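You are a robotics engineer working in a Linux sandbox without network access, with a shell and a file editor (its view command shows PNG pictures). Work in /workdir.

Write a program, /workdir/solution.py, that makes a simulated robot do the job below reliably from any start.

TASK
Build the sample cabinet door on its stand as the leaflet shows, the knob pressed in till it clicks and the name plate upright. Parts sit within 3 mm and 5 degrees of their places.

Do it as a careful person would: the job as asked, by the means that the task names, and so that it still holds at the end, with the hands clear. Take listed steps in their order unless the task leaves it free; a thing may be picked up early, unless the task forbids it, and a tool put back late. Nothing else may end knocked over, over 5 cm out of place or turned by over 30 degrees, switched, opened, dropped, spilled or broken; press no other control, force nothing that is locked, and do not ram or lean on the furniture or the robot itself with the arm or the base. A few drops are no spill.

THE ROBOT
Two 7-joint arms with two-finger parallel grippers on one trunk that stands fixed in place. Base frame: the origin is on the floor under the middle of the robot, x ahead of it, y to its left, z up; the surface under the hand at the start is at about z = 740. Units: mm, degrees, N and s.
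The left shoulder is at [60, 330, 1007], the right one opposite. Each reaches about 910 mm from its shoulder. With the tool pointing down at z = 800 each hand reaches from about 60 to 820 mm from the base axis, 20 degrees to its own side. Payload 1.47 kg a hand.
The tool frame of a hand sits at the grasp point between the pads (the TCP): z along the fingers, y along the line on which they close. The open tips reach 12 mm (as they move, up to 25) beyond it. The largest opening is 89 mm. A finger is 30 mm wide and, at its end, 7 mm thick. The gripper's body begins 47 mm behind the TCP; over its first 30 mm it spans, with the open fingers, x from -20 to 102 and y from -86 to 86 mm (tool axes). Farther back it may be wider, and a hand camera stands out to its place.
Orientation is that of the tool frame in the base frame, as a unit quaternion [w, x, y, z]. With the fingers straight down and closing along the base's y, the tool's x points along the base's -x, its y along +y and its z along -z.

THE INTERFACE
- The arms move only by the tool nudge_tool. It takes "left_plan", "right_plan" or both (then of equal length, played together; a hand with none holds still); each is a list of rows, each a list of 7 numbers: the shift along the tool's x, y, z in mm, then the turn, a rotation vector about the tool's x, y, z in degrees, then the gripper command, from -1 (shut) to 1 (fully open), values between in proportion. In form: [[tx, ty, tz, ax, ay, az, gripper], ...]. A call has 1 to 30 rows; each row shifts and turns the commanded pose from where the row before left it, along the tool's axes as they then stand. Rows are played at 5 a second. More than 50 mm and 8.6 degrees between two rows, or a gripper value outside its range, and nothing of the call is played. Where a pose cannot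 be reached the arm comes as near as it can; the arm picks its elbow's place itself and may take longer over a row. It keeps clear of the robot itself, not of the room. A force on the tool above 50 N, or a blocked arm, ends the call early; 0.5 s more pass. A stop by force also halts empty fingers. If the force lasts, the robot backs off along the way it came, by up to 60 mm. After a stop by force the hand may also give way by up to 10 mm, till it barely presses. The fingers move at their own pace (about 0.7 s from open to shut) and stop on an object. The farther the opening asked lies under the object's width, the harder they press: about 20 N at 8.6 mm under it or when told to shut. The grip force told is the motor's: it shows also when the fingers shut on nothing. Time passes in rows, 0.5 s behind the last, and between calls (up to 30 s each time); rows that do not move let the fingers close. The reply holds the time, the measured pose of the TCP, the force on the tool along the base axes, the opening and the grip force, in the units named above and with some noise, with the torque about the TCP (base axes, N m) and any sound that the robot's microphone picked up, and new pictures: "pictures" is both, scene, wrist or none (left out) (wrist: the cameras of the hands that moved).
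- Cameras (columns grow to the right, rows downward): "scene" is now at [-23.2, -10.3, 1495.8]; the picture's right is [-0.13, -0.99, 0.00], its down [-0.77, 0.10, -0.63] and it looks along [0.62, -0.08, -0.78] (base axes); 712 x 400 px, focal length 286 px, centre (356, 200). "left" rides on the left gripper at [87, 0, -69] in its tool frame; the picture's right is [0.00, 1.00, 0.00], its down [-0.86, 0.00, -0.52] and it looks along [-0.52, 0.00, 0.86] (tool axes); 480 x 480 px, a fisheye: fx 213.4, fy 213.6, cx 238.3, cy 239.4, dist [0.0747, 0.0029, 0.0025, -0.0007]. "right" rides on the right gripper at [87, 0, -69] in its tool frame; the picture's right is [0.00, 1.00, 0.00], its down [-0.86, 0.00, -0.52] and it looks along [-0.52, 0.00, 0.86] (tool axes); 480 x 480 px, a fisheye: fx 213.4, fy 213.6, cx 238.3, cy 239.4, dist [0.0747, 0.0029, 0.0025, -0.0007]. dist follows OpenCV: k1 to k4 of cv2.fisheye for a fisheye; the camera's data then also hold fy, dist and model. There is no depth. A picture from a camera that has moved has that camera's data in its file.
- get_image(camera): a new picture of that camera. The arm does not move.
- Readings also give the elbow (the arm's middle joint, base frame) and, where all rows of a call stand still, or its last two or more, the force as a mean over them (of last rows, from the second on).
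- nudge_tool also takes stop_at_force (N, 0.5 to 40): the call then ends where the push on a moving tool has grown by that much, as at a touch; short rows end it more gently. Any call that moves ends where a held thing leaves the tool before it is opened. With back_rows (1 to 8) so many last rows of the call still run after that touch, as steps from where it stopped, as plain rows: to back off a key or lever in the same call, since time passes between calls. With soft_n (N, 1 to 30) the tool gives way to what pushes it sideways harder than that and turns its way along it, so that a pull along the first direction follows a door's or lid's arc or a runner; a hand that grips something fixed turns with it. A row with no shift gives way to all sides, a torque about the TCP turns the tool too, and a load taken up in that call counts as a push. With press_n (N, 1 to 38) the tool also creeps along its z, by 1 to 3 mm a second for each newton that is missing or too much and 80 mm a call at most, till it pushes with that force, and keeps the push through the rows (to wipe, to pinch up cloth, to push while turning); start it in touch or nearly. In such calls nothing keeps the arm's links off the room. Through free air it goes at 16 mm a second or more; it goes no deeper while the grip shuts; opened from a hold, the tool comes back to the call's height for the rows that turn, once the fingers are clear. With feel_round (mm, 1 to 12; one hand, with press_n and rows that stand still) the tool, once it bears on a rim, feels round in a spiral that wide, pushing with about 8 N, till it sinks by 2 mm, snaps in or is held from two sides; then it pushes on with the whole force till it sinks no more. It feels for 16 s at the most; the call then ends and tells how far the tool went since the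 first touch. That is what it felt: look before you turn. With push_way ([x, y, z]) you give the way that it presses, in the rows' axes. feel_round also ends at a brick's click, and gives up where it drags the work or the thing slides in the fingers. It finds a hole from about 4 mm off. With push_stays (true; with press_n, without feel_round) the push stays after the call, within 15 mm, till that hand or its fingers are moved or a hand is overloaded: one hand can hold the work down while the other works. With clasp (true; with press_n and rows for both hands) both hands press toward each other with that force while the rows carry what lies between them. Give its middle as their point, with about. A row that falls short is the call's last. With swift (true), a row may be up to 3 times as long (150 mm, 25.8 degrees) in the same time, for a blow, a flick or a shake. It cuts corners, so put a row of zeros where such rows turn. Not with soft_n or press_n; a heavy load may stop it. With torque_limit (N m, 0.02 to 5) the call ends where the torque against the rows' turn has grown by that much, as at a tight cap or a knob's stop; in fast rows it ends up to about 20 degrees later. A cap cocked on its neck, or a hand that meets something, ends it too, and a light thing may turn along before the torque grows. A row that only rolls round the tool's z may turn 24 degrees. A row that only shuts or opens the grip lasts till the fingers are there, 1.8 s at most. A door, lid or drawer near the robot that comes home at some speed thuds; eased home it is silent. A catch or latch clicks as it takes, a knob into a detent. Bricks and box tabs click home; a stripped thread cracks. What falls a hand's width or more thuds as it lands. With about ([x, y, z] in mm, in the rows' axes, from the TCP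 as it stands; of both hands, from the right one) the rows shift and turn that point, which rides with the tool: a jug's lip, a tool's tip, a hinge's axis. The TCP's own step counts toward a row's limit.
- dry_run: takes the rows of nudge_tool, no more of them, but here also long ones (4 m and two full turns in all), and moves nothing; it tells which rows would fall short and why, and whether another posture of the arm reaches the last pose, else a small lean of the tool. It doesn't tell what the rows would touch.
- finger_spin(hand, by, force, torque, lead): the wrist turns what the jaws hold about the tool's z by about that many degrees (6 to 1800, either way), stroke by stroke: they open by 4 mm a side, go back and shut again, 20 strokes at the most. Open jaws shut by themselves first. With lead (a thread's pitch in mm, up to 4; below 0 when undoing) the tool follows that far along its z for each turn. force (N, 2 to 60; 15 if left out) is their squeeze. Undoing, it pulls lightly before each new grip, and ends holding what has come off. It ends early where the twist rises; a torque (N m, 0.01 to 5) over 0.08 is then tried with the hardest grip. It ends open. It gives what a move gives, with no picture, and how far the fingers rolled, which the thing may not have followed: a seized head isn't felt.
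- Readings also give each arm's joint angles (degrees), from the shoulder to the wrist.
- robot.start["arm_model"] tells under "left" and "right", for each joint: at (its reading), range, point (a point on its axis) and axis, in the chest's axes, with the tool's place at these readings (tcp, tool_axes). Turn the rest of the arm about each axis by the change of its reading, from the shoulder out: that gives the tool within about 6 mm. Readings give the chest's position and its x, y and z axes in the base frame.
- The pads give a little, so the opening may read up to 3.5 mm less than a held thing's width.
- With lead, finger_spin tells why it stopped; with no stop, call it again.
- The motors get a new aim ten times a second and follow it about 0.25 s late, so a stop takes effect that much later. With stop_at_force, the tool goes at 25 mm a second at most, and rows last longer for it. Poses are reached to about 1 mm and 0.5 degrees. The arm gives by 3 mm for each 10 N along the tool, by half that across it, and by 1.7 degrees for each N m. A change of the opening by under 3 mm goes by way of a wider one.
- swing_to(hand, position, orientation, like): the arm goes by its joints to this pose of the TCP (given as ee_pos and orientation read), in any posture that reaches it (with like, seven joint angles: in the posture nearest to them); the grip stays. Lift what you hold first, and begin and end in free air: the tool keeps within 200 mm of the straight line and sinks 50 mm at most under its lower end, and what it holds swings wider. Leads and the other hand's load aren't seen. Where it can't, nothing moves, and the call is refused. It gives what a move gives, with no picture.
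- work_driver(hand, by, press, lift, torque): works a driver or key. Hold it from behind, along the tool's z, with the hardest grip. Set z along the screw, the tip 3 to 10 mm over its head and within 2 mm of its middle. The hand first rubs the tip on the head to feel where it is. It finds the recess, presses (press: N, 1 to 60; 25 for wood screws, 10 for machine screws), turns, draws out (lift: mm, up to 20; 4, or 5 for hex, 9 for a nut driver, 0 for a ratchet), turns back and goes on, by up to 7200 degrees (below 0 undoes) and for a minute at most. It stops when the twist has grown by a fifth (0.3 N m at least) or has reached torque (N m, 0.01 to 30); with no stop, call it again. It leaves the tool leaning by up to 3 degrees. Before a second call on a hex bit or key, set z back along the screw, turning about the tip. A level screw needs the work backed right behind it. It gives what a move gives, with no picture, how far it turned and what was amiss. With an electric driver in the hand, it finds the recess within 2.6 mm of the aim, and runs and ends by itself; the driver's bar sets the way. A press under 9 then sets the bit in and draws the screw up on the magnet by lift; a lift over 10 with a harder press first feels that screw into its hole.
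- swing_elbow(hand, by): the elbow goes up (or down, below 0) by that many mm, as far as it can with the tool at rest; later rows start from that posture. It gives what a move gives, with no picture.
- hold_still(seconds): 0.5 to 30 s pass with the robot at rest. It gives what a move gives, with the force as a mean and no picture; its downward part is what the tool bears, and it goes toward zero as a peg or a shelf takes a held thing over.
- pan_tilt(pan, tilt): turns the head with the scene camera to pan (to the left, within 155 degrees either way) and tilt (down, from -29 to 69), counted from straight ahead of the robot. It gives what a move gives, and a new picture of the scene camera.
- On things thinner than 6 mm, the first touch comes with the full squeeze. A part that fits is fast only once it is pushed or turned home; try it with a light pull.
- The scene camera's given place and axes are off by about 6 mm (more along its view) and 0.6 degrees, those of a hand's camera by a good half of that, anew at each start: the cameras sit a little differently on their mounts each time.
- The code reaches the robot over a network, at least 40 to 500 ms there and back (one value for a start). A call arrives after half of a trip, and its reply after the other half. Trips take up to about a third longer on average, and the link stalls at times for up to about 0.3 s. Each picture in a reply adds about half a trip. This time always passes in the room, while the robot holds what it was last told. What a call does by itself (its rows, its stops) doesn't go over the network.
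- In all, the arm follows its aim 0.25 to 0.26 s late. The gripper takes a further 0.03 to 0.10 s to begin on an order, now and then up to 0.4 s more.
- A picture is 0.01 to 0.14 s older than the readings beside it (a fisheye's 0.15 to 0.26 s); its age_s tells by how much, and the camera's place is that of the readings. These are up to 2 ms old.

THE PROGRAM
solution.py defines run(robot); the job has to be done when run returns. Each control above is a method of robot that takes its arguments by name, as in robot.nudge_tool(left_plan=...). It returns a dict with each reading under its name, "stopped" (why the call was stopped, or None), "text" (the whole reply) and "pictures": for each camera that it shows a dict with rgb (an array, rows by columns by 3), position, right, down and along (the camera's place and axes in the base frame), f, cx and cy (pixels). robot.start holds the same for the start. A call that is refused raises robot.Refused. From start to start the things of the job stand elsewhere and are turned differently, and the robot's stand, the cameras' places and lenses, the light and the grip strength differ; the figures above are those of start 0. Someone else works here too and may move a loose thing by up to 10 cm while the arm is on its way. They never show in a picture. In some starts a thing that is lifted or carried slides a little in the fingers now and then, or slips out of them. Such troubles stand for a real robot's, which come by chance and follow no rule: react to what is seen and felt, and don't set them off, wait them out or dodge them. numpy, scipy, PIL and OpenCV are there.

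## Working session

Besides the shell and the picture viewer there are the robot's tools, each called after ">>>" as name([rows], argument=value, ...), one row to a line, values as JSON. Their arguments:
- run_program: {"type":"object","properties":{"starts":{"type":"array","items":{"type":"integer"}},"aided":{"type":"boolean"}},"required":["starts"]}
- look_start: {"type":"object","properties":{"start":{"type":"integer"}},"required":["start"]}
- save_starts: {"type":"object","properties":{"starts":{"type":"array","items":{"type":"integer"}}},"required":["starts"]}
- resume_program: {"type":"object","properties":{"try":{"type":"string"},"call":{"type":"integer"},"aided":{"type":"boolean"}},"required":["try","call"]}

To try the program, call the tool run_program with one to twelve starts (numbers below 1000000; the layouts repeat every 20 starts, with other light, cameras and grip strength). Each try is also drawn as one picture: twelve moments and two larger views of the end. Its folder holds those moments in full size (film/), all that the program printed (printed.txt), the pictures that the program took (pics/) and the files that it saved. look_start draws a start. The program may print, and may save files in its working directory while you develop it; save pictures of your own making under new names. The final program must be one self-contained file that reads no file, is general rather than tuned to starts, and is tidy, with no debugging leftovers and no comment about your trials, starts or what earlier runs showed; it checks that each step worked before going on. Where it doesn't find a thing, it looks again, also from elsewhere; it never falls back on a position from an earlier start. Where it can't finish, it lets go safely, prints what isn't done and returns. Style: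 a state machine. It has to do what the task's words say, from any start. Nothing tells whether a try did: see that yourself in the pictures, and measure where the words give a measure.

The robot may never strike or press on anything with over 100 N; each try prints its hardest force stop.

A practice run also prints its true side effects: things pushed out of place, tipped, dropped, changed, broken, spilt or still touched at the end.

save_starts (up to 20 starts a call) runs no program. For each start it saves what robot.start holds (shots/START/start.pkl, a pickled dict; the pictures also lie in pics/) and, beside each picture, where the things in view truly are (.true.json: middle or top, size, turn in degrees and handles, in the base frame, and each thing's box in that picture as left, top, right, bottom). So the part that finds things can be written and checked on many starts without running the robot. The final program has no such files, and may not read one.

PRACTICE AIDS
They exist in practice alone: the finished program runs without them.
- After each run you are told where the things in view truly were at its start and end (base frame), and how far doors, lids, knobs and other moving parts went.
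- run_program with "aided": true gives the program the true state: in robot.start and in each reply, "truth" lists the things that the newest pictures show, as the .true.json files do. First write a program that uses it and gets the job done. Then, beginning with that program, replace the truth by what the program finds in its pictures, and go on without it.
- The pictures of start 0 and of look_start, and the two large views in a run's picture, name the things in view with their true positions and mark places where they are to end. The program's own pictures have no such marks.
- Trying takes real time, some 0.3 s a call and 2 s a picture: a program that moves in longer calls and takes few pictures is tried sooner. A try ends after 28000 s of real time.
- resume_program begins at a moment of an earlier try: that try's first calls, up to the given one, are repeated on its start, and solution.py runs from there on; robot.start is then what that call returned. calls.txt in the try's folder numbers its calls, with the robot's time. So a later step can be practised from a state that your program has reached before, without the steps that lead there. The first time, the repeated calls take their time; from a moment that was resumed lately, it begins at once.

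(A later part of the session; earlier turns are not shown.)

```bash
cd /workdir/dev; cat head.py geo.py shapes.py
```

```text
"""Builds the sample cabinet door on its stand.

The program keeps a model of the bench made of boxes. It finds the things in pictures,
plans every grasp and arm motion against that model, looks again before each grasp and
each joint, and makes the joints by touch.
"""
from collections import namedtuple
from itertools import product

import cv2
import numpy as np
from scipy import ndimage
from scipy.sparse.csgraph import dijkstra
from scipy.spatial.transform import Rotation


# ---------------------------------------------------------------- geometry

X, Y, Z = np.eye(3)


def vec(*a):
    return np.array(a, float)


def norm(v):
    return np.linalg.norm(v, axis=-1)


def unit(v):
    return v / (norm(v)[..., None] + 1e-12)


def rot(axis, deg=1.0):
    """Matrix of the rotation vector axis * deg, in degrees."""
    return cv2.Rodrigues(np.radians(np.asarray(axis, float) * deg))[0]


def rotvec(R):
    return Rotation.from_matrix(R).as_rotvec(degrees=True)


def spins(axis, deg):
    """Rotation matrices about one axis (or one axis each) for an array of angles."""
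    return Rotation.from_rotvec(np.radians(deg)[:, None] * axis).as_matrix()


def turned(R, v):
    return (R @ v[..., None])[..., 0]


def back(R):
    return np.swapaxes(R, -1, -2)


def angle_about(axis, u, v):
    """The turn about axis that takes u toward v."""
    across = (u * v).sum(-1) - (axis * u).sum(-1) * (axis * v).sum(-1)
    return np.degrees(np.arctan2((axis * np.cross(u, v)).sum(-1), across))


def pose(p=(0, 0, 0), R=None):
    T = np.eye(4)
    T[:3, 3] = p
    if R is not None:
        T[:3, :3] = R
    return T


def inv(T):
    return pose(-T[:3, :3].T @ T[:3, 3], T[:3, :3].T)


def apply(T, P):
    return P @ T[:3, :3].T + T[:3, 3]


def shifted(T, d):
    return pose(T[:3, 3] + d, T[:3, :3])


def pivot(point, axis, deg):
    """The motion that turns about an axis through a point."""
    R = rot(axis, deg)
    return pose(point - R @ point, R)


def flat_pose(x, y, z, yaw):
    return pose((x, y, z), rot(Z, yaw))


def gap(A, B):
    """Distance (mm) and angle (degrees) between two poses."""
    c = (np.trace(A[:3, :3].T @ B[:3, :3]) - 1) / 2
    return norm(A[:3, 3] - B[:3, 3]), np.degrees(np.arccos(np.clip(c, -1, 1)))


def blend(A, B, t):
    turn = rotvec(A[:3, :3].T @ B[:3, :3])
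    return pose(A[:3, 3] + t * (B[:3, 3] - A[:3, 3]), A[:3, :3] @ rot(turn, t))


def sweep(T, d, step=8.0):
    """The poses that T passes through on a shift by d."""
    return np.array([shifted(T, d * t) for t in np.linspace(0, 1, int(norm(d) / step) + 2)])


def tool_pose(p, z, x):
    """Tool frame at p with the fingers along z and the camera's side toward x."""
    z = unit(np.asarray(z, float))
    x = unit(x - z * (x @ z))
    return pose(p, np.column_stack([x, np.cross(z, x), z]))


def downward(p, yaw, lean=0.0):
    """Tool pose with the fingers down; at yaw 0 the camera is on the robot's side."""
    return pose(p, rot(Z, yaw) @ rot(Y, 180 - lean))


def box(x0, x1, y0, y1, z0, z1):
    return np.array([[x0, y0, z0], [x1, y1, z1]], float)


def centred(sx, sy, z0, z1, x=0.0, y=0.0):
    return box(x - sx / 2, x + sx / 2, y - sy / 2, y + sy / 2, z0, z1)


def corners(b):
    return np.array([[b[i, 0], b[j, 1], b[k, 2]] for i in (0, 1) for j in (0, 1) for k in (0, 1)])


def solids(T, boxes):
    """Boxes at each of these poses, as rows: middle, three axes, half sizes."""
    T, boxes = np.reshape(T, (-1, 1, 4, 4)), np.reshape(boxes, (-1, 2, 3))
    out = np.empty((len(T), len(boxes), 5, 3))
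    out[:, :, 0] = turned(T[..., :3, :3], boxes.mean(1)) + T[..., :3, 3]
    out[:, :, 1:4] = back(T[..., :3, :3])
    out[:, :, 4] = (boxes[:, 1] - boxes[:, 0]) / 2
    return out


def clearance(A, B, enough=40.0):
    """For each set of solids in A, its least gap from the solids B (by separating axes)."""
    least, each, A = np.full(len(A), enough), A.shape[1], A.reshape(-1, 5, 3)
    d = A[:, None, 0] - B[None, :, 0]
    outside = np.maximum(np.abs(np.einsum('abk,bik->abi', d, B[:, 1:4], optimize=True)) - B[:, 4], 0)
    i, j = np.nonzero(norm(outside) - norm(A[:, 4])[:, None] < enough)
    a, b = A[i], B[j]
    mixed = np.cross(a[:, 1:4, None], b[:, None, 1:4]).reshape(-1, 9, 3)
    axes = np.hstack([a[:, 1:4], b[:, 1:4], unit(mixed + 1e-6 * a[:, 1:2])])
    extent = sum((np.abs(axes @ back(s[:, 1:4])) * s[:, 4:]).sum(2) for s in (a, b))
    np.minimum.at(least, i // each, (np.abs(turned(axes, d[i, j])) - extent).max(1))
    return least


def unhidden(eye, P, blocks):
    """Which points can be seen from the eye past these solids."""
    clear = np.ones(len(P), bool)
    for s in blocks:
        origin, D = s[1:4] @ (eye - s[0]), (P - eye) @ s[1:4].T + 1e-9
        t0, t1 = (-s[4] - origin) / D, (s[4] - origin) / D
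        near, far = np.minimum(t0, t1).max(1), np.maximum(t0, t1).min(1)
        clear &= (near > far) | (far < 0) | (near > 1)
    return clear


# ---------------------------------------------------------------- the kit

TABLE = 740.0

# Colours as logarithms against the table's: brightness, red over blue, green over both. Middles, then spreads.
BROWN, WOOD, PAINT, BLACK, BRASS, BARE = range(6)
TONES = np.array([[(-0.25, 0.62, -0.035), (0.35, 0.14, 0.025)], [(0.05, 0.73, 0.04), (0.35, 0.12, 0.02)],
                  [(0.65, 0.36, 0.0), (0.4, 0.11, 0.025)], [(-1.8, 0.15, 0.0), (0.8, 0.4, 0.1)],
                  [(0.0, 1.5, 0.2), (0.8, 0.55, 0.15)], [(-0.1, 0.03, 0.0), (0.4, 0.12, 0.03)]], np.float32)

# Where a thing may be gripped: the point between the pads, the axis they close on, the
# width there, how far the tips go past that point, and how unwelcome that grip is.
Handle = namedtuple('Handle', 'point axis width beyond cost')


def outline(b, z):
    """The four edges of a box at height z."""
    c = [(b[0, 0], b[0, 1], z), (b[1, 0], b[0, 1], z), (b[1, 0], b[1, 1], z), (b[0, 0], b[1, 1], z)]
    return [(c[i], c[(i + 1) % 4]) for i in range(4)]


def rim(sx, sy, z, x=0.0, y=0.0):
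    return outline(centred(sx, sy, z, z, x, y), z)


def posts(b):
    """The four upright edges of a box."""
    return [(a, (a[0], a[1], b[1, 2])) for a, _ in outline(b, b[0, 2])]


def wire(b):
    return outline(b, b[0, 2]) + outline(b, b[1, 2]) + posts(b)


def ring(radius, z, sides=12):
    c = [(radius * np.cos(a), radius * np.sin(a), z) for a in np.arange(sides + 1) * 2 * np.pi / sides]
    return list(zip(c, c[1:]))


def dents(points, aside):
    """Places that show darker than the surface on both sides of them."""
    return [[vec(*p), p - aside, p + aside] for p in points]


def tilts(axis, *angles):
    return [rot(axis, a) for a in angles]


class Shape:
    """A thing in its own frame.

    tones, boxes: what it is made of. lines: the edges that show. turns: the motions that leave it
    the same. rests: the ways it can lie on the table, of which the first `usual` are the likely ones.
    lays: the ways to set it down, where they are not the rests. marks: its grooves, holes or lettering, as dents.
    """

    def __init__(self, tones, boxes, lines, handles=(), turns=(), rests=(np.eye(3),), usual=1, lays=None, marks=()):
        self.tones, self.boxes, self.lines = tones, np.array(boxes), np.array(lines, float)
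        self.handles, self.turns, self.rests, self.usual = handles, [np.eye(4), *turns], rests, usual
        self.lays, self.marks, samples = lays or rests, np.array(marks), []
        for a, b in self.lines:
            length = norm(b - a)
            n, inset = int(np.sqrt(length) * 3), min(0.3, 1.2 / length)
            points = a + np.linspace(inset, 1 - inset, n)[:, None] * (b - a)
            samples.append(np.column_stack([points, np.tile(np.r_[unit(b - a), length / n], (n, 1))]))
        samples = np.vstack(samples)
        self.points, self.ways, self.spacing = samples[:, :3], samples[:, 3:6], samples[:, 6]
        self.corners = np.vstack([corners(b) for b in self.boxes])
        self.middle = (self.corners.min(0) + self.corners.max(0)) / 2
        self.radius = norm(self.corners - self.middle).max()

    def resting(self, R):
        """The pose, turned by R, in which the shape rests on the table with its middle over the origin."""
        x, y, _ = R @ self.middle
        return pose((-x, -y, TABLE - (self.corners @ R[2]).min()), R)

    def joined(self, other, seat):
        """This shape with another one set squarely into it."""
        boxes = [*self.boxes, *np.sort(apply(seat, other.boxes), axis=1)]
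        return Shape(self.tones + other.tones, boxes, [*self.lines, *apply(seat, other.lines)])


def stile_shape(side, holes, turns):
    """A stile with its groove on this side along x."""
    b = centred(38, 19, 0, 212)
    lines = wire(b) + [((19 * side, y, 0), (19 * side, y, 212)) for y in (-3.2, 3.2)]
    marks = dents([(19 * side, 0, z) for z in range(16, 200, 36)], 6.3 * Y)
    for hole in holes:
        lines += list(apply(hole, np.array(rim(7.5, 7.5, 0))))
        marks += 3 * dents(apply(hole, np.array([0 * Z, -19 * Z])), 8 * Z)
    handles = [Handle(vec(0, 0, z), axis, width, beyond, cost + extra)
               for z, cost in ((187, 0), (150, 1), (106, 1), (25, 3))
               for axis, width, beyond, extra in ((Y, 19, 12, 0), (X, 38, 5, 1.5), (Y, 19, -1, 4))]
    lying = tilts(X, 90, 270) + tilts(Y, 90, 270)
    return Shape([PAINT], [b], lines, handles, turns, tilts(X, 0, 180) + lying, lays=lying, marks=marks)


HALF_TURN = pose(R=rot(Z, 180))
MORTISE, SLOT, HOLE = 76.0, -42.0, pose((4.5, -9.5, 167.5), rot(X, 90))
STAND = Shape([BROWN], [centred(240, 130, 0, 32)],
              rim(240, 130, 32) + rim(240, 130, 0.2) + rim(70.4, 4.4, 32, 0, SLOT)
              + rim(38, 19, 32, -MORTISE, 10) + rim(38, 19, 32, MORTISE, 10))
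PLAIN = stile_shape(1, [], [pivot(106 * Z, X, 180)])
DRILLED = stile_shape(-1, [HOLE], [])
RAIL = Shape([PAINT, WOOD], [centred(114, 19, 0, 38), centred(130, 6, 0, 29)],
             wire(centred(114, 19, 0, 38)) + [((-57, y, 38), (57, y, 38)) for y in (-3.2, 3.2)],
             [Handle(vec(x, 0, z), Y, 19, 3, abs(x) / 15 + 4 * (z != 19))
              for x in (0, -20, 20, -38, 38) for z in (19, 7, 31)]
             + [Handle(vec(x, 0, 19), Z, 38, 4, 3) for x in (0, -42, 42)],
             [HALF_TURN], tilts(X, 0, 180, 90), usual=2, marks=dents([(x, 0, 38) for x in range(-45, 46, 18)], 6.3 * Y))
PANEL = Shape([PAINT], [centred(130, 6, 0, 132)], wire(centred(130, 6, 0, 132)),
              [Handle(vec(x, 0, 117), Y, 6, 13, abs(x) / 20) for x in (0, -25, 25)], [HALF_TURN], tilts(X, 90))
CROWN = Shape([PAINT] * 2, [centred(217, 45, 16, 23), centred(200, 28, 0, 16)], rim(217, 45, 23),
              [Handle(vec(x, 0, 18), Y, 45, beyond, abs(x) / 20 + cost)
               for x in (0, -35, 35) for beyond, cost in ((11, 0), (3, 3))], [HALF_TURN])
PLATE = Shape([BRASS], [centred(70, 4, 0, 50)], wire(centred(70, 4, 0, 50)),
              [Handle(41 * Z, X, 70, 10, 0), Handle(8 * Z, X, 70, 0.3, 3)], rests=tilts(X, 90),
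              marks=dents([(x, y, 40.5) for x in range(-27, 28, 3) for y in (-2, 2)], 6 * Z))
KNOB = Shape([BLACK] * 3, [centred(25, 25, 28.3, 36.7), centred(11, 11, 10, 11.6), centred(6.4, 6.4, 0.5, 28)],
             wire(centred(24.8, 24.8, 28.4, 36.6)) + rim(6.4, 6.4, 0.6) + posts(centred(6.4, 6.4, 0.6, 10))
             + ring(7.4, 10.8) + [(a, (a[0], a[1], 28)) for a, _ in ring(4.5, 12, 4)],
             [Handle(z * Z, axis, 26, beyond, cost)
              for axis in (X, Y) for z, beyond, cost in ((34, 8, 0), (31, 2.5, 2))]
             + [Handle(33 * Z + out * np.cross(axis, Z), axis, 26, 3, abs(out) / 3)
                for axis in (X, Y) for out in (-9, -5, 5, 9)],
             [pose(R=R) for R in tilts(Z, 90, 180, 270)], tilts(X, 0, 180, 73, 90), usual=4, lays=tilts(X, 73, 112, 0))
STILE_HOLDER = Shape([WOOD], [centred(130, 170, 0, 30)], rim(130, 170, 30))
PANEL_HOLDER = Shape([WOOD], [centred(148, 130, 0, 28)], rim(148, 130, 28))
LEAFLET = Shape([PAINT], [box(-212, 212, 0, 12, 0, 300)],
                [e for e in wire(box(-210, 210, 0, 0, 0, 297)) if e[0] != e[1]], rests=tilts(X, -27))

# The things by name, and for those that come in a holder, that holder and their places in it.
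KIT = {'stand': STAND, 'stile holder': STILE_HOLDER, 'panel holder': PANEL_HOLDER, 'leaflet': LEAFLET,
       'crown': CROWN, 'lower rail': RAIL, 'upper rail': RAIL, 'knob': KNOB,
       'plain stile': PLAIN, 'drilled stile': DRILLED, 'panel': PANEL, 'name plate': PLATE}
PACKED = {'plain stile': ('stile holder', (33, 58, 8)), 'drilled stile': ('stile holder', (-33, 5, 8)),
          'panel': ('panel holder', (0, 35, 8)), 'name plate': ('panel holder', (0, -40, 8))}

# One joint: the part, its seat in the stand's frame (x to the viewer's right, y to the back), the way
# it goes in, how far it goes from first contact, and how much of that it may slide by itself.
Step = namedtuple('Step', 'part seat way travel slide')

STEPS = [Step('plain stile', pose((-MORTISE, 10, 10)), -Z, 22, 0),
         Step('drilled stile', pose((MORTISE, 10, 10)), -Z, 22, 0),
         Step('lower rail', pose((0, 10, 32)), -Z, 190, 130),
         Step('panel', pose((0, 10, 61)), -Z, 161, 0),
         Step('upper rail', pose((0, 10, 222), rot(X, 180)), -Z, 38, 0),
         Step('crown', pose((0, 10, 214)), -Z, 8, 0),
         Step('knob', pose((MORTISE, 10, 10)) @ HOLE @ pose(-10 * Z), Y, 10, 0),
         Step('name plate', pose((0, SLOT, 10)), -Z, 22, 0)]


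class Body:
    """A shape at a pose: in the base frame, or in the frame of the hand that holds it; None while unknown.

    It may sit in another body, its base. Each fit to pictures sets how much of its
    edges was in sight (seen) and how much of that was found there (found).
    """

    def __init__(self, shape, T=None, hand=None):
        self.shape, self.T, self.hand = shape, T, hand
        self.base, self.seat = None, None
        self.seen, self.found = 0.0, 0.0

    @property
    def support(self):
        return self.found / (self.seen + 2)

    @property
    def evidence(self):
        return self.found - 0.4 * self.seen

    @property
    def middle(self):
        return apply(self.T, self.shape.middle)

    def placed(self, tools):
        return tools[self.hand] @ self.T if self.hand else self.T

    def solids(self, tools):
        return solids(self.placed(tools), self.shape.boxes)[0]
```

```bash
cd /workdir/dev; cat kin.py plan.py
```

```text
# ---------------------------------------------------------------- hand and arm

HANDS = ('left', 'right')
WIDEST = 89.0
CAMERA = vec(87, 0, -69)
WRIST = box(-38, 38, -56, 56, -160, -77)
HAND_BOXES = [box(-22, 30, -53, 53, -80, -47), WRIST, box(20, 108, -22, 22, -105, -47),
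              box(20, 80, -12, 12, -135, -100), box(-60, -36, -22, 22, -125, -77), box(-42, 42, -42, 42, -195, -160)]


def tip_reach(opening):
    """How far the finger tips reach beyond the TCP."""
    return np.sqrt(55.0 ** 2 - (opening / 2 - 8.9) ** 2) - 30.0


def in_picture(point):
    """Whether a point in the tool frame shows in the hand camera's picture."""
    way = unit(point - CAMERA)
    return way @ (-0.52, 0, 0.86) > 0.5 and way @ (-0.86, 0, -0.52) < 0.55


def finger_boxes(opening):
    """Pads, ribs and links of both fingers, in the tool frame."""
    w, t = opening / 2, tip_reach(opening)
    one = [box(-15, 15, w, w + 7, t - 38, t),
           box(-9, 9, w, w + 11.5, t - 38, t - 4), box(-8, 8, w, w + 15, t - 38, t - 12),
           box(-20, 20, w + 1, w + 23, t - 52, t - 33), box(-20, 20, w * 0.7, w + 42, -60, t - 46)]
    return one + [np.sort(b * (1, -1, 1), axis=0) for b in one]


def hand_boxes(opening):
    return finger_boxes(opening) + HAND_BOXES


class Chain:
    """One arm's joints and links. Its model is kept as it stands with all joints at zero."""

    def __init__(self, model, chest):
        self.limits = np.array(model['range'], float)
        M, points, axes = chest, [], []
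        for at, point, axis in zip(model['at'], np.array(model['point']), unit(np.array(model['axis']))):
            points.append(apply(M, point))
            axes.append(M[:3, :3] @ axis)
            M = M @ pivot(point, axis, -at)
        self.points, self.axes = np.array(points), np.array(axes)
        self.tool = M @ pose(model['tcp'], np.array(model['tool_axes']).T)
        self.side = np.sign(self.points[0, 1])
        self.easy = vec(*model['at'][:6], 0)
        shoulder, elbow, wrist = self.points[[0, 3, 4]]
        self.links = {2: [shoulder + box(-60, 60, -60, 60, -60, 230), elbow + box(-90, 60, -95, 95, -70, 60)],
                      3: [elbow + box(-130, 0, -70, 70, -20, 130), wrist + box(-50, 50, -50, 50, -220, -100)],
                      4: [wrist + box(-48, 48, -85, 85, -110, 45)],
                      5: [wrist + box(-120, 0, -48, 48, -65, 60)]}

    def forward(self, Q):
        """Tool poses and the links' solids for rows of joint angles."""
        Q = np.reshape(Q, (-1, 7))
        M, links = np.eye(4), []
        for k, (point, axis) in enumerate(zip(self.points, self.axes)):
            step = np.tile(np.eye(4), (len(Q), 1, 1))
            step[:, :3, :3] = spins(axis, Q[:, k])
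            step[:, :3, 3] = point - step[:, :3, :3] @ point
            M = M @ step
            if k in self.links:
                links.append(solids(M, self.links[k]))
        return M @ self.tool, np.hstack(links)

    def postures(self, T):
        """The joint angles that reach T, found by stepping through the last joint, and their costs."""
        a, (shoulder, elbow, wrist, flange) = self.axes, self.points[[0, 3, 4, 6]]
        G = T @ inv(self.tool)
        q7 = np.arange(-168.0, 169.0, 3.0)
        R7 = spins(a[6], -q7)
        W = apply(G, turned(R7, wrist - flange) + flange)
        upper, fore = elbow - shoulder, wrist - elbow
        lu, lf, reach = norm(upper), norm(fore), norm(W - shoulder)
        ok = (reach < lu + lf - 8) & (reach > 150)
        if not ok.any():
            return np.zeros((0, 7)), np.zeros(0)
        q7, Rw, W, reach = q7[ok], G[:3, :3] @ R7[ok], W[ok], reach[ok]
        bend = np.degrees(np.arccos((reach ** 2 - lu ** 2 - lf ** 2) / (2 * lu * lf)))
        q4 = (angle_about(a[3], fore, upper) + bend + 90) % 360 - 90
        R4 = spins(a[3], q4)
        have, want = unit(upper + turned(R4, fore)), unit(W - shoulder)
        hinge = unit(np.cross(have, want))
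        Ra = spins(hinge, angle_about(hinge, have, want))
        roll, pitch = turned(Ra @ R4, a[4]), turned(Rw, a[5])
        C = (roll * want).sum(1) * (pitch * want).sum(1)
        A, B = (roll * pitch).sum(1) - C, (np.cross(want, roll) * pitch).sum(1)
        ratio = -C / (np.hypot(A, B) + 1e-9)
        found = []
        for way in (1, -1):
            Rs = spins(want, np.degrees(np.arctan2(B, A) + way * np.arccos(np.clip(ratio, -1, 1)))) @ Ra
            M = back(Rs @ R4) @ Rw
            q5, q6 = angle_about(a[4], a[5], turned(M, a[5])), angle_about(a[5], turned(back(M), a[4]), a[4])
            lean = turned(Rs, a[2])
            for flip in (1, -1):
                q2 = flip * np.degrees(np.arccos(np.clip(lean @ a[2], -1, 1)))
                R2 = spins(a[1], q2)
                q1 = angle_about(a[0], turned(R2, a[2]), lean)
                q3 = angle_about(a[2], a[1], turned(back(spins(a[0], q1) @ R2) @ Rs, a[1]))
                rows = np.column_stack([q1, q2, q3, q4, q5, q6, q7, shoulder + turned(Rs, upper), reach])
                found.append(rows[np.abs(ratio) < 1])
        found = np.vstack(found)
        room = np.minimum(found[:, :7] - self.limits[:, 0], self.limits[:, 1] - found[:, :7])
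        ok = (room.min(1) > 6) & (found[:, 9] > shoulder[2] - 60)
        q, E, reach, room = found[ok, :7], found[ok, 7:10], found[ok, 10], room[ok]
        cost = (np.maximum(0, 1 - room / 35) ** 2).sum(1) * 3
        cost += ((shoulder[2] + lu - E[:, 2]) / 150) ** 2 + (np.maximum(0, 400 - self.side * E[:, 1]) / 150) ** 2
        cost += np.minimum((np.maximum(0, q[:, 1] + 25) / 25) ** 2, 2.0)
        cost += (np.maximum(0, reach - 600) / 30) ** 2 + (q[:, 4] / 90) ** 2 + (np.abs(q[:, 2]) > 120) * 2.0
        return q, cost


# ---------------------------------------------------------------- planning

# The table, the camera's mast and the feet of the two arms.
FIXTURES = solids(np.eye(4), [box(-300, 1200, -1500, 1500, TABLE - 100, TABLE), box(-300, 0, -80, 80, TABLE, 1600),
                              centred(130, 130, TABLE, 1000, 60, 330), centred(130, 130, TABLE, 1000, 60, -330)])[0]
# The space that things may fill before the bench has been seen.
UNSEEN = box(150, 1100, -900, 900, TABLE, TABLE + 250)
# The layer over the table in which the flat samples lie that are no part of the kit.
LITTER = solids(np.eye(4), box(0, 1200, -1500, 1500, TABLE, TABLE + 13.5))[0]
BACK_OFF, LIFT, HOVER = 60.0, 45.0, 25.0
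APART = 140.0  # how far the hands keep from the part before and after a hand-over
STRIDE = vec(45, 45, 45, 45, 45, 45, 100)  # the most that each joint turns in one swing

# A way to hold a part: the tool's pose in the part's frame, the width between the pads and how far that may be off.
Grasp = namedtuple('Grasp', 'hand G width play cost')
# A pick: its cost, the opening with which the hand comes in, and its stretch.
Pick = namedtuple('Pick', 'cost opening stretch')
# A stretch of straight moves: its cost, the posture to begin it in, and the tool's pose there.
Stretch = namedtuple('Stretch', 'cost q T')
# A pose for a part, with its way in, travel and slide as in a Step.
Goal = namedtuple('Goal', 'T way travel slide cost')
# How a held part gets to a goal, and how far short of it the hand lets go.
Delivery = namedtuple('Delivery', 'cost goal short stretch')
# All that one hand does with a part; relay is the other hand's plan if it takes the part over.
Plan = namedtuple('Plan', 'cost grasp pick delivery relay', defaults=[None])


def slack(width):
    """The opening with which the hand lets go of a thing of this width."""
    return min(WIDEST, width + 14)


def grasps(shape):
    """Each hand on each handle, coming from every side, either way round. A stile should not be seen end-on."""
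    for handle in shape.handles:
        first = -X if handle.axis[2] else -Z
        for angle in range(0, 360, 5 if shape is PLATE else 15):
            z = rot(handle.axis, angle) @ first
            tcp = handle.point + z * (handle.beyond - tip_reach(handle.width))
            for side, hand in product((1, -1), HANDS):
                G = tool_pose(tcp, z, side * np.cross(handle.axis, z))
                end_on = shape in (PLAIN, DRILLED) and norm(apply(G, CAMERA)[:2]) < 30
                yield Grasp(hand, G, handle.width, 3, handle.cost + 5 * end_on)


def pinches(body):
    """Rough grasps across the whole outline of a body as it lies, for one whose handles are hemmed in."""
    P = apply(body.T, body.shape.points)
    for yaw, lean, aside in product(range(0, 360, 10), range(-40, 41, 10), range(-15, 16, 3)):
        height = P[:, 2].min() + 2 + 15 * abs(np.sin(np.radians(lean)))
        tips = downward(vec(*body.middle[:2], height) + rot(Z, yaw) @ X * aside, yaw, lean)
        x, y, z = apply(inv(tips), P).T
        width, covered = np.ptp(y), y[(np.abs(x) < 13) & (z < -1.5)]
        if len(covered) and width < min(np.ptp(covered) + 2, WIDEST - 8):
            G = inv(body.T) @ tips @ pose((0, y.min() + width / 2, -tip_reach(width)))
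            yield from (Grasp(hand, G, width, 0.65 * width, abs(aside) / 5) for hand in HANDS)


def grasp_cost(grasp, barred):
    """A grasp is the less welcome, the more of its like have failed."""
    gaps = [(b.hand, *gap(grasp.G, b.G)) for b in barred]
    return grasp.cost + sum(4 * (hand == grasp.hand and angle < 20) + 3 * (mm < 5) for hand, mm, angle in gaps)


def joint_distance(a, b):
    return np.abs((a - b) * vec(1, 1, 1, 1, 0.6, 0.6, 0.4)).sum(-1)


def lean_cost(T):
    """Fingers that point down are liked best."""
    lean = np.degrees(np.arccos(np.clip(-T[2, 2], -1, 1)))
    return lean / 40 + (lean / 50) ** 2 if lean < 105 else np.inf


class Planner:
    """Finds grasps, postures and routes that keep hands, arms and loads clear of the things on the bench."""

    def __init__(self, chains, bench):
        self.chains, self.bench = chains, bench
        self.unknown = [UNSEEN]
        self.wary = False  # whether the fingers have met something near the part
        self.unreached = []  # the arms' postures to which no route was found
        self.random = np.random.default_rng(0)

    def obstacles(self, *without):
        """The fixtures, the space not known to be free, and all that no hand holds."""
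        things = [b.solids({}) for b in self.bench.known(*without) if not b.hand]
        return np.vstack([FIXTURES, solids(np.eye(4), self.unknown)[0], *things])

    def stretch(self, hand, poses, obstacles, near):
        """The best posture at the first pose, not far from near, from which the arm can pass through them all."""
        chain, later = self.chains[hand], None
        for T in poses[::-1]:
            Q, cost = chain.postures(T)
            if later is not None and len(Q):
                allowed = 25 + gap(T, later[2])[0] / 5
                change = np.abs(Q[:, None] - later[0]).max(2)
                cost = cost + np.where(change < allowed, later[1] + change / 40, np.inf).min(1)
            Q, cost = Q[np.isfinite(cost)], cost[np.isfinite(cost)]
            if not len(Q):
                return None
            room = clearance(chain.forward(Q)[1][:, 2:], obstacles)
            if room.max() < 6:
                return None
            later = Q[room >= 6], (cost + (40 - room) / 20)[room >= 6], T
        Q, cost, _ = later
        cost = cost / len(poses) + (joint_distance(Q, near) / 250) ** 2 + 15 * (np.abs(Q[:, 0] - near[0]) > 220)
        cost += sum(8 * (np.abs(Q - q)[:, :6].max(1) < 30) for arm, q in self.unreached if arm == hand)
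        return Stretch(cost.min(), Q[cost.argmin()], poses[0])

    def pick(self, body, grasp):
        """The way in to this grasp and up with the body, if there is one."""
        T = body.T @ grasp.G
        if not np.isfinite(lean_cost(T)):
            return None
        everything = self.obstacles()
        way_in, way_up = sweep(T, -BACK_OFF * T[:3, 2]), sweep(T, LIFT * Z)
        shut = clearance(solids(way_up, hand_boxes(grasp.width)), self.obstacles(body)).min()
        if shut < 1.5:
            return None
        options, low = [], clearance(solids(T, finger_boxes(grasp.width)), LITTER)[0] < 0
        for spare, extra in ((26, 0), (16, 0.1), (8, 0.5))[2 if self.wary else int(low):]:
            opening = min(WIDEST, grasp.width + spare)
            room = min(shut, clearance(solids(way_in, hand_boxes(opening)), everything).min())
            if room >= 1.5:
                cost = max(0, 10 - room) / 4 + 3 * max(0, 3 - room) + extra + 6 * (low and self.wary)
                options.append((cost, opening))
            if room >= min(shut, 9):
                break
        easy = self.chains[grasp.hand].easy
        found = options and self.stretch(grasp.hand, [way_in[-1], T, way_up[-1]], everything, easy)
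        if not found:
            return None
        cramped = 20 - clearance(solids(way_in, WRIST), everything[1:], 20.0).min()
        return Pick(found.cost + min(options)[0] + cramped / 6, min(options)[1], found)

    def place(self, body, grasp, near, goal):
        """The delivery of a body, held so, to a goal."""
        T = goal.T @ grasp.G
        if not np.isfinite(lean_cost(T)):
            return None
        obstacles, boxes = self.obstacles(body), hand_boxes(slack(grasp.width))
        way_in = sweep(T, -(goal.travel + HOVER) * goal.way, 4.0)[::-1]
        free = np.minimum.accumulate(clearance(solids(way_in, boxes), obstacles)) >= 3
        if not free[0]:
            return None
        end = way_in[free][-1]
        short = gap(end, T)[0]
        if short > goal.slide + 0.01:
            return None
        way_out = sweep(end, -(BACK_OFF + max(0, goal.travel - short - 60)) * T[:3, 2])
        room = clearance(solids(np.vstack([way_in[free], way_out]), boxes), obstacles).min()
        found = room >= 2.5 and self.stretch(grasp.hand, [way_in[0], end, way_out[-1]], obstacles, near)
        if not found:
            return None
        cost = goal.cost + found.cost + lean_cost(T) + (max(0, 10 - room) / 4 if not short else short / 30 + 2)
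        mouth = apply(end @ inv(grasp.G), body.shape.middle) - goal.travel * goal.way
        seen = unhidden(apply(end, CAMERA), mouth[None], obstacles)[0] and in_picture(inv(grasp.G)[:3, 3])
        return Delivery(cost + 6 * (goal.travel and not seen), goal, short, found)

    def direct(self, body, goals, barred=(), patience=60, rough=False):
        """The best plan in which one grasp takes a body to one of the goals, or None."""
        options = []
        for grasp in pinches(body) if rough else grasps(body.shape):
            cost = grasp_cost(grasp, barred) + lean_cost(body.T @ grasp.G)
            if np.isfinite(cost):
                options += [(cost + goal.cost + lean_cost(goal.T @ grasp.G), cost, grasp, goal) for goal in goals]
        best, picks = None, {}
        for least, cost, grasp, goal in sorted(options, key=lambda o: o[0]):
            if least + 1.0 >= (best.cost if best else np.inf) or patience <= 0:
                break
            if id(grasp) not in picks:
                picks[id(grasp)] = self.pick(body, grasp)
            pick = picks[id(grasp)]
            delivery = pick and self.place(body, grasp, pick.stretch.q, goal)
            if delivery:
                patience -= 1
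                if not best or cost + pick.cost + delivery.cost < best.cost:
                    best = Plan(cost + pick.cost + delivery.cost, grasp, pick, delivery)
        return best

    def lay_goals(self, body, spots, lays=None):
        """Goals for a body on the roomiest of these spots of the table: a list for each way to set it down."""
        shape, others, lays = body.shape, self.obstacles(body)[1:], lays or body.shape.lays
        dots = solids(np.array([pose((*spot, TABLE + 20)) for spot in spots]), centred(1, 1, 0, 1))
        rooms = clearance(dots, others, 130.0)
        goals = [[] for _ in lays]
        for k in np.argsort(-rooms, kind='stable')[:3]:
            for R, some in zip(lays, goals):
                for yaw in range(0, 360, 45):
                    T = flat_pose(*spots[k], 0, yaw) @ shape.resting(R)
                    if clearance(solids(T, shape.boxes), others)[0] > 25:
                        some += [Goal(T @ turn, -Z, 0, 15, (130 - rooms[k]) / 50) for turn in shape.turns]
        return goals

    def by_table(self, body, goals, spots, barred):
        """The best plan that lays a body down so that a second grasp can take it to the goals."""
        start, stops = body.T, []
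        for some in filter(None, self.lay_goals(body, spots)):
            body.T = some[0].T
            onward = self.direct(body, goals, patience=5)
            body.T = start
            if onward or (body.shape is KNOB and abs(some[0].T[2, :3] @ start[2, :3]) < 0.9):
                stops += [goal._replace(cost=goal.cost + (onward.cost if onward else 30)) for goal in some]
        return self.direct(body, stops, barred)

    def by_pinch(self, body, spots, barred):
        """The best plan that takes a body, roughly held and lying as it does, out to a roomier place."""
        return self.direct(body, self.lay_goals(body, spots, [body.T[:3, :3]])[0], barred, rough=True)

    def by_hand(self, body, goals, barred):
        """The best plan in which one hand picks a body up and holds it out, and the other takes it on to the goals."""
        givers, takers, found = [], [], []
        for grasp in grasps(body.shape):
            pick = lean_cost(body.T @ grasp.G) < 2.2 and self.pick(body, grasp)
            givers += [(grasp_cost(grasp, barred) + pick.cost, grasp, pick)] if pick else []
            for goal in (g for g in goals if lean_cost(g.T @ grasp.G) < 1.5):
                delivery = self.place(body, grasp, self.chains[grasp.hand].easy, goal)
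                takers += [(grasp_cost(grasp, barred) + delivery.cost, grasp, delivery)] if delivery else []
        pairs = [(a[0] + b[0], *a[1:], *b[1:]) for a, b in product(givers, takers) if a[1].hand != b[1].hand]
        for cost, first, pick, second, delivery in sorted(pairs, key=lambda pair: pair[0]):
            room = min(clearance(solids(sweep(a.G, -APART * a.G[:3, 2], 15), hand_boxes(slack(a.width))),
                                 solids(b.G, hand_boxes(b.width))[0]).min()
                       for a, b in ((first, second), (second, first)))
            meeting = room > 4 and self.meeting(body, first, second)
            if meeting:
                extra, goal, holding, coming = meeting
                cost += 3 + extra + max(0, 16 - room) / 3
                relay = Plan(cost, second, Pick(0, slack(second.width), coming), delivery)
                found.append(Plan(cost, first, pick, Delivery(0, goal, 0, holding), relay))
            if len(found) == 10:
                break
        return min(found, key=lambda plan: plan.cost, default=None)

    def meeting(self, body, first, second):
        """The best pose in the air for a body held with both these grasps, as cost, goal and both hands' stretches."""
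        giver, taker = self.chains[first.hand], self.chains[second.hand]
        toward = (first.G[:3, 2] - second.G[:3, 2]) * giver.side
        frame = tool_pose(np.zeros(3), -Y, X) @ inv(tool_pose(body.shape.middle, toward, first.G[:3, 1]))
        obstacles, found = self.obstacles(body), []
        for point, yaw, roll in product(((360, 0, 950), (420, 0, 1120)), (0, -30, 30), range(0, 360, 30)):
            M = pose(point, rot(Z, yaw) @ rot(Y, roll)) @ frame
            ways = [sweep(T, -APART * T[:3, 2], 80) for T in (M @ first.G, M @ second.G)]
            hands = [solids(way, hand_boxes(WIDEST)) for way in ways]
            if max(way[0][2, 2] for way in ways) > 0.3 or clearance(np.vstack(hands), obstacles).min() < 25:
                continue
            holding = self.stretch(first.hand, ways[0], np.vstack([obstacles, *hands[1]]), giver.easy)
            arm = holding and np.vstack([obstacles, *hands[0], grown(giver.forward(holding.q)[1][0], 30)])
            coming = holding and self.stretch(second.hand, ways[1][::-1], arm, taker.easy)
            if coming:
                found.append((holding.cost + coming.cost, Goal(M, -Z, 0, 0, 0), holding, coming))
        return min(found, key=lambda meeting: meeting[0], default=None)

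    def route(self, hand, start, end, boxes, load, obstacles):
        """Postures that lead from start to end by straight joint moves, or None."""
        chain = self.chains[hand]

        def room(Q):
            tools, links = chain.forward(Q)
            parts = [links[:, 2:], solids(tools, boxes)] + ([solids(tools @ load.T, load.shape.boxes)] if load else [])
            return clearance(np.hstack(parts), obstacles, 25.0), tools[:, :3, 3]

        ends, places = room([start, end])

        def free(Q):
            have, at = room(Q)
            need = np.minimum(ends - 1, 0.7 * ends) + 0.08 * norm(at[:, None] - places)
            return have >= np.minimum(need.min(1), 22)

        nodes, barred, passed = [start, end], set(), set()
        for noise in (0, 0, 0, 12, 25, 40):
            Q = np.array(nodes)
            length = joint_distance(Q[:, None], Q) + 25
            for i, j in barred:
                length[i, j] = length[j, i] = 0
            for _ in range(150):
                before = dijkstra(length, indices=1, return_predecessors=True)[1]
                if before[0] < 0:
                    break
                path = [0]
                while path[-1] != 1:
                    path.append(before[path[-1]])
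                for i, j in set(zip(path, path[1:])) - passed:
                    if not free(np.linspace(Q[i], Q[j], int(np.abs(Q[i] - Q[j]).max() / 1.5) + 3)).all():
                        barred.add((i, j))
                        length[i, j] = length[j, i] = 0
                        break
                    passed.add((i, j))
                else:
                    return Q[path]
            more = self.waypoints(chain, start, end, noise)
            nodes += list(more[free(more)])
        self.unreached.append((hand, end))
        return None

    def waypoints(self, chain, start, end, noise):
        """Random postures above and beside the straight way from start to end."""
        found = []
        for t in np.clip(self.random.uniform(-0.4, 1.4, 24), 0, 1):
            q = start + t * (end - start)
            offset = self.random.normal(0, 70, 3) * self.random.uniform(0, 2) + Z * self.random.uniform(0, 200)
            Q, cost = chain.postures(shifted(chain.forward(q)[0][0], offset))
            if len(Q):
                q = Q[(np.abs(Q - q).max(1) + 3 * cost).argmin()]
            found.append(q + self.random.normal(0, 1, 7) * noise)
        return np.clip(found, chain.limits[:, 0] + 6, chain.limits[:, 1] - 6)
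```

```bash
cd /workdir/dev; cat rig.py aid.py; cat x5.py e11.py; cat st.sh lc.sh
```

```text
# ---------------------------------------------------------------- the robot

class Trouble(Exception):
    """A step did not go as planned."""


class Refusal(Trouble):
    """The robot did not take an order."""


class Rig:
    """The robot's controls, its latest readings, and how its cameras sit on their mounts."""

    def __init__(self, robot):
        self.robot, self.now = robot, robot.start
        chest = pose(self.now['chest position'], np.array(self.now['chest axes']).T)
        self.chains = {h: Chain(self.now['arm_model'][h], chest) for h in HANDS}
        self.orders = {h: 1.0 for h in HANDS}
        self.loads = {}  # for each hand that holds something, the opening under which it has lost it
        self.sounds = ''
        self.aims = {h: self.tool(h) for h in HANDS}
        self.mounts = {name: np.zeros(6) for name in (*HANDS, 'scene')}

    def call(self, control, **arguments):
        try:
            self.now = getattr(self.robot, control)(**arguments)
        except self.robot.Refused as refusal:
            raise Refusal(f'{control} was refused: {refusal}')
        self.sounds += str(self.now.get('heard') or '')
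        for hand, least in list(self.loads.items()):
            if self.opening(hand) < least:
                del self.loads[hand]
                self.aims[hand] = self.tool(hand)
                raise Trouble(f'the {hand} hand lost its load')
        return self.now

    def clicked(self):
        return 'snap' in self.sounds or 'click' in self.sounds

    def tool(self, hand):
        w, x, y, z = self.now[f'{hand}_orientation']
        return pose(self.now[f'{hand}_ee_pos'], Rotation.from_quat([x, y, z, w]).as_matrix())

    def joints(self, hand):
        return vec(*self.now[f'{hand}_joint angles'])

    def opening(self, hand):
        return float(np.clip(self.now[f'{hand}_opening'], 0, WIDEST))

    def touching(self, hand):
        """Whether an empty hand at rest bears on something."""
        return norm(vec(*self.call('hold_still', seconds=0.5)[f'{hand}_mean force'])) > 2.5

    def arm(self, hand):
        """The solids of one arm and its hand as they stand."""
        links = self.chains[hand].forward(self.joints(hand))[1][0]
        return np.vstack([solids(self.tool(hand), hand_boxes(self.opening(hand)))[0], links])

    def play(self, hand, steps, **options):
        rows = [[*map(float, step), self.orders[hand]] for step in steps]
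        return self.call('nudge_tool', **{f'{hand}_plan': rows}, **options)

    def line(self, hand, T, step=20.0, **options):
        """Moves the tool straight from its last aim to T. False if a force stopped it."""
        start = self.aims[hand]
        distance, angle = gap(start, T)
        n = int(max(distance / step, angle / 6)) + 1
        way = [blend(start, T, t) for t in np.linspace(0, 1, n + 1)]
        steps = [np.r_[D[:3, 3], rotvec(D[:3, :3])] for D in (inv(a) @ b for a, b in zip(way, way[1:]))]
        stopped = any(self.play(hand, steps[k:k + 30], **options)['stopped'] for k in range(0, n, 30))
        self.aims[hand] = self.tool(hand) if stopped else T
        return not stopped

    def shift(self, hand, d, step=20.0, **options):
        return self.line(hand, shifted(self.aims[hand], d), step, **options)

    def settle(self, hand, T, within=0.5):
        """Moves to T through free air, and corrects the aim till the tool reads as there."""
        self.line(hand, T)
        for _ in range(3):
            distance, angle = gap(self.tool(hand), T)
            if distance < within and angle < 0.25:
                break
            self.aims[hand] = blend(T, self.tool(hand), 0.8)
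            self.line(hand, T)

    def swing(self, hand, T, q):
        """Goes by the joints to T in the posture q; where that is refused, by short straight moves along that way."""
        x, y, z, w = Rotation.from_matrix(T[:3, :3]).as_quat()
        try:
            self.call('swing_to', hand=hand, position=T[:3, 3].tolist(), orientation=[w, x, y, z], like=q.tolist())
            free, self.aims[hand] = not self.now['stopped'], T
        except Refusal:
            log('  REFUSED', self.joints(hand), q, self.joints('left'), self.joints('right'))
            way = self.chains[hand].forward(np.linspace(self.joints(hand), q, 5))[0]
            free = all(self.line(hand, stop) for stop in (*way[1:-1], T))
        if not free or max(gap(self.tool(hand), T)) > 10:
            self.aims[hand] = self.tool(hand)
            raise Trouble(f'the {hand} arm was stopped on its way')

    def grip(self, hand, opening):
        self.loads.pop(hand, None)
        self.orders[hand] = float(np.clip(2 * opening / WIDEST - 1, -1, 1))
        self.play(hand, [np.zeros(6)])

    def press(self, hand, way, force, rows=5, **options):
        """Creeps along way till the tool pushes with this force."""
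        way = self.tool(hand)[:3, :3].T @ way
        self.play(hand, np.zeros((rows, 6)), press_n=force, push_way=way.tolist(), **options)
        self.aims[hand] = self.tool(hand)

    def look(self, camera):
        self.call('hold_still', seconds=0.5)
        return self.view(camera, self.robot.get_image(camera=camera)['pictures'][camera])

    def view(self, camera, data):
        blocks = [solids(self.tool(h), finger_boxes(self.opening(h)))[0] if h == camera else self.arm(h) for h in HANDS]
        return View(data, self.mounts[camera], {h: self.tool(h) for h in HANDS}, np.vstack(blocks))




import pickle, traceback
np.set_printoptions(precision=2, suppress=True, linewidth=200)
def yaw_of(T):
    return np.degrees(np.arctan2(T[1, 0], T[0, 0]))


SHOTS = []; LOG = open('log.txt', 'w'); _print = print
def log(*a):
    _print(*[np.round(x, 1 if isinstance(x, np.ndarray) else 2) if isinstance(x, (np.ndarray, float)) else x for x in a], file=LOG, flush=True)
def print(*a):
    log('PRINT', *a); _print(*a)
_call = Rig.call; _view = Rig.view; N = [0]
def call(self, control, **kw):
    try: return _call(self, control, **kw)
    finally:
        r = self.now
        ex = {k: v for k, v in r.items() if not k.startswith(('left_', 'right_', 'chest', 'head', 'stopped in')) and k not in ('text', 'time', 'truth', 'pictures') and v and 'allow' not in k and 'so far' not in k}
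        if 'as much as was asked' in str(ex.get('stopped')): del ex['stopped']
        if ex: log('   !', control, r['time'], {k[-30:]: (v[-110:] if isinstance(v, str) else v) for k, v in ex.items()})
def look(self, camera):
    self.call('hold_still', seconds=0.5)
    g = self.robot.get_image(camera=camera); self.truth = g.get('truth')
    return self.view(camera, g['pictures'][camera])
def view(self, camera, data):
    v = _view(self, camera, data); tr = getattr(self, 'truth', None) or self.now.get('truth') or []; self.truth = None
    if isinstance(tr, dict): tr = tr['things']
    B = BUILDER[0].bench; names = {id(b): k for k, b in B.items()}
    SHOTS.append(dict(tag='/'.join(f.name for f in traceback.extract_stack()[-5:-1] if f.name not in ('look', 'run')), name=camera, data={**data, 'rgb': cv2.imencode('.jpg', data['rgb'], [cv2.IMWRITE_JPEG_QUALITY, 97, cv2.IMWRITE_JPEG_SAMPLING_FACTOR, cv2.IMWRITE_JPEG_SAMPLING_FACTOR_444])[1]}, tools=v.tools, blocks=v.blocks, truth=tr, time=self.now['time'],
                      joints={h: self.joints(h) for h in HANDS}, opening={h: self.opening(h) for h in HANDS}, model=self.robot.start.get('arm_model'),
                      mount=v.mount.copy(), bodies={k: (b.T, b.hand, b.base and names[id(b.base)], b.seat) for k, b in B.items()}))
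    log('     #%d' % (len(SHOTS) - 1), camera, self.now['time'])
    return v
Rig.call, Rig.look, Rig.view = call, look, view
def rel(self, tag):
    D = inv(self.stand.T) @ self.rig.tool(self.hand) @ self.part.T @ inv(self.seat)
    log('  ', tag, apply(D, self.seat[:3, 3]) - self.seat[:3, 3], self.rig.now[self.hand + '_contact_force'])
BUILDER = []
def run(robot):
    b = Builder(robot); BUILDER.append(b)
    try: experiment(b) if 'experiment' in globals() else b.run()
    finally: pickle.dump(SHOTS, open('shots.pkl', 'wb'))
DROP = ('name plate',); ONLY = (); SEED = 0; LOW = -60

def experiment(b):
    """practice only: lets each listed part fall once, in its lift or early on its carry"""
    rig = b.rig; swing, lift = rig.swing, b.lift
    seed = int(abs(rig.now['right_ee_pos'][0] * 10 + rig.now['pictures']['scene']['rgb'].sum())); rnd = np.random.default_rng(seed + SEED)
    drop = {name: rnd.uniform(LOW, 200) for name in DROP}
    if ONLY: b.todo = [s for s in STEPS if s.part in ONLY]; b.early = [s for s in b.early if s.part in ONLY]
    def fall(hand):
        log('DROP', b.step.part, rig.tool(hand)[:3, 3], drop.pop(b.step.part))
        for g in (min(1, 2 * (rig.opening(hand) + 12) / WIDEST - 1), -1.0): rig.robot.nudge_tool(**{hand + '_plan': [[0, 0, 0, 0, 0, 0, g]] * 2})
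        rig.call('hold_still', seconds=1)
    def lifted():
        if drop.get(b.step.part, 1) < 0:
            b.retreat = shifted(rig.aims[b.hand], LIFT * Z); rig.shift(b.hand, rnd.uniform(15, 45) * Z, 5); fall(b.hand)
        return lift()
    def swung(hand, T, q):
        name = b.todo and b.step.part
        if hand in rig.loads and name in drop:
            d = gap(T, rig.tool(hand))[0]
            if d > drop[name] or gap(T, b.delivery.stretch.T)[0] < 1:
                q = rig.joints(hand) + min(0.8, drop[name] / d) * (q - rig.joints(hand)); swing(hand, rig.chains[hand].forward(q)[0][0], q); fall(hand)
            drop[name] -= d
        swing(hand, T, q)
    rig.swing, b.lift = swung, lifted
    b.run()
for d in /workdir/runs/$1_*; do echo -n "$(basename $d): "; awk '/^==/{if(p)printf "%s:%d%s ",p,n,s; p=$2; n=0; s=""} /aligned/{n++} /SLID/{s=s"s"} /PRINT/&&!/built/{s=s"!"} END{printf "%s:%d%s\n",p,n,s}' $d/log.txt; done
# lc.sh RUNDIR from to [max]: very compact log, one line per plan
sh /workdir/dev/lf.sh $1 "$2" "$3" 60000 | sed 's/ sag [^|]*|//g; s/ held [^|]*|//g; s/ seen [^|]*|//g; s/ grip [^|]*| grip/ grip/g; s/\(#[#0-9-]*\)|\(#[#0-9-]*|\)\{1,\}/\1..|/g; s/ fence [^|]*|/|/g; s/|==/\n==/g' | head -c ${4:-3000}
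```

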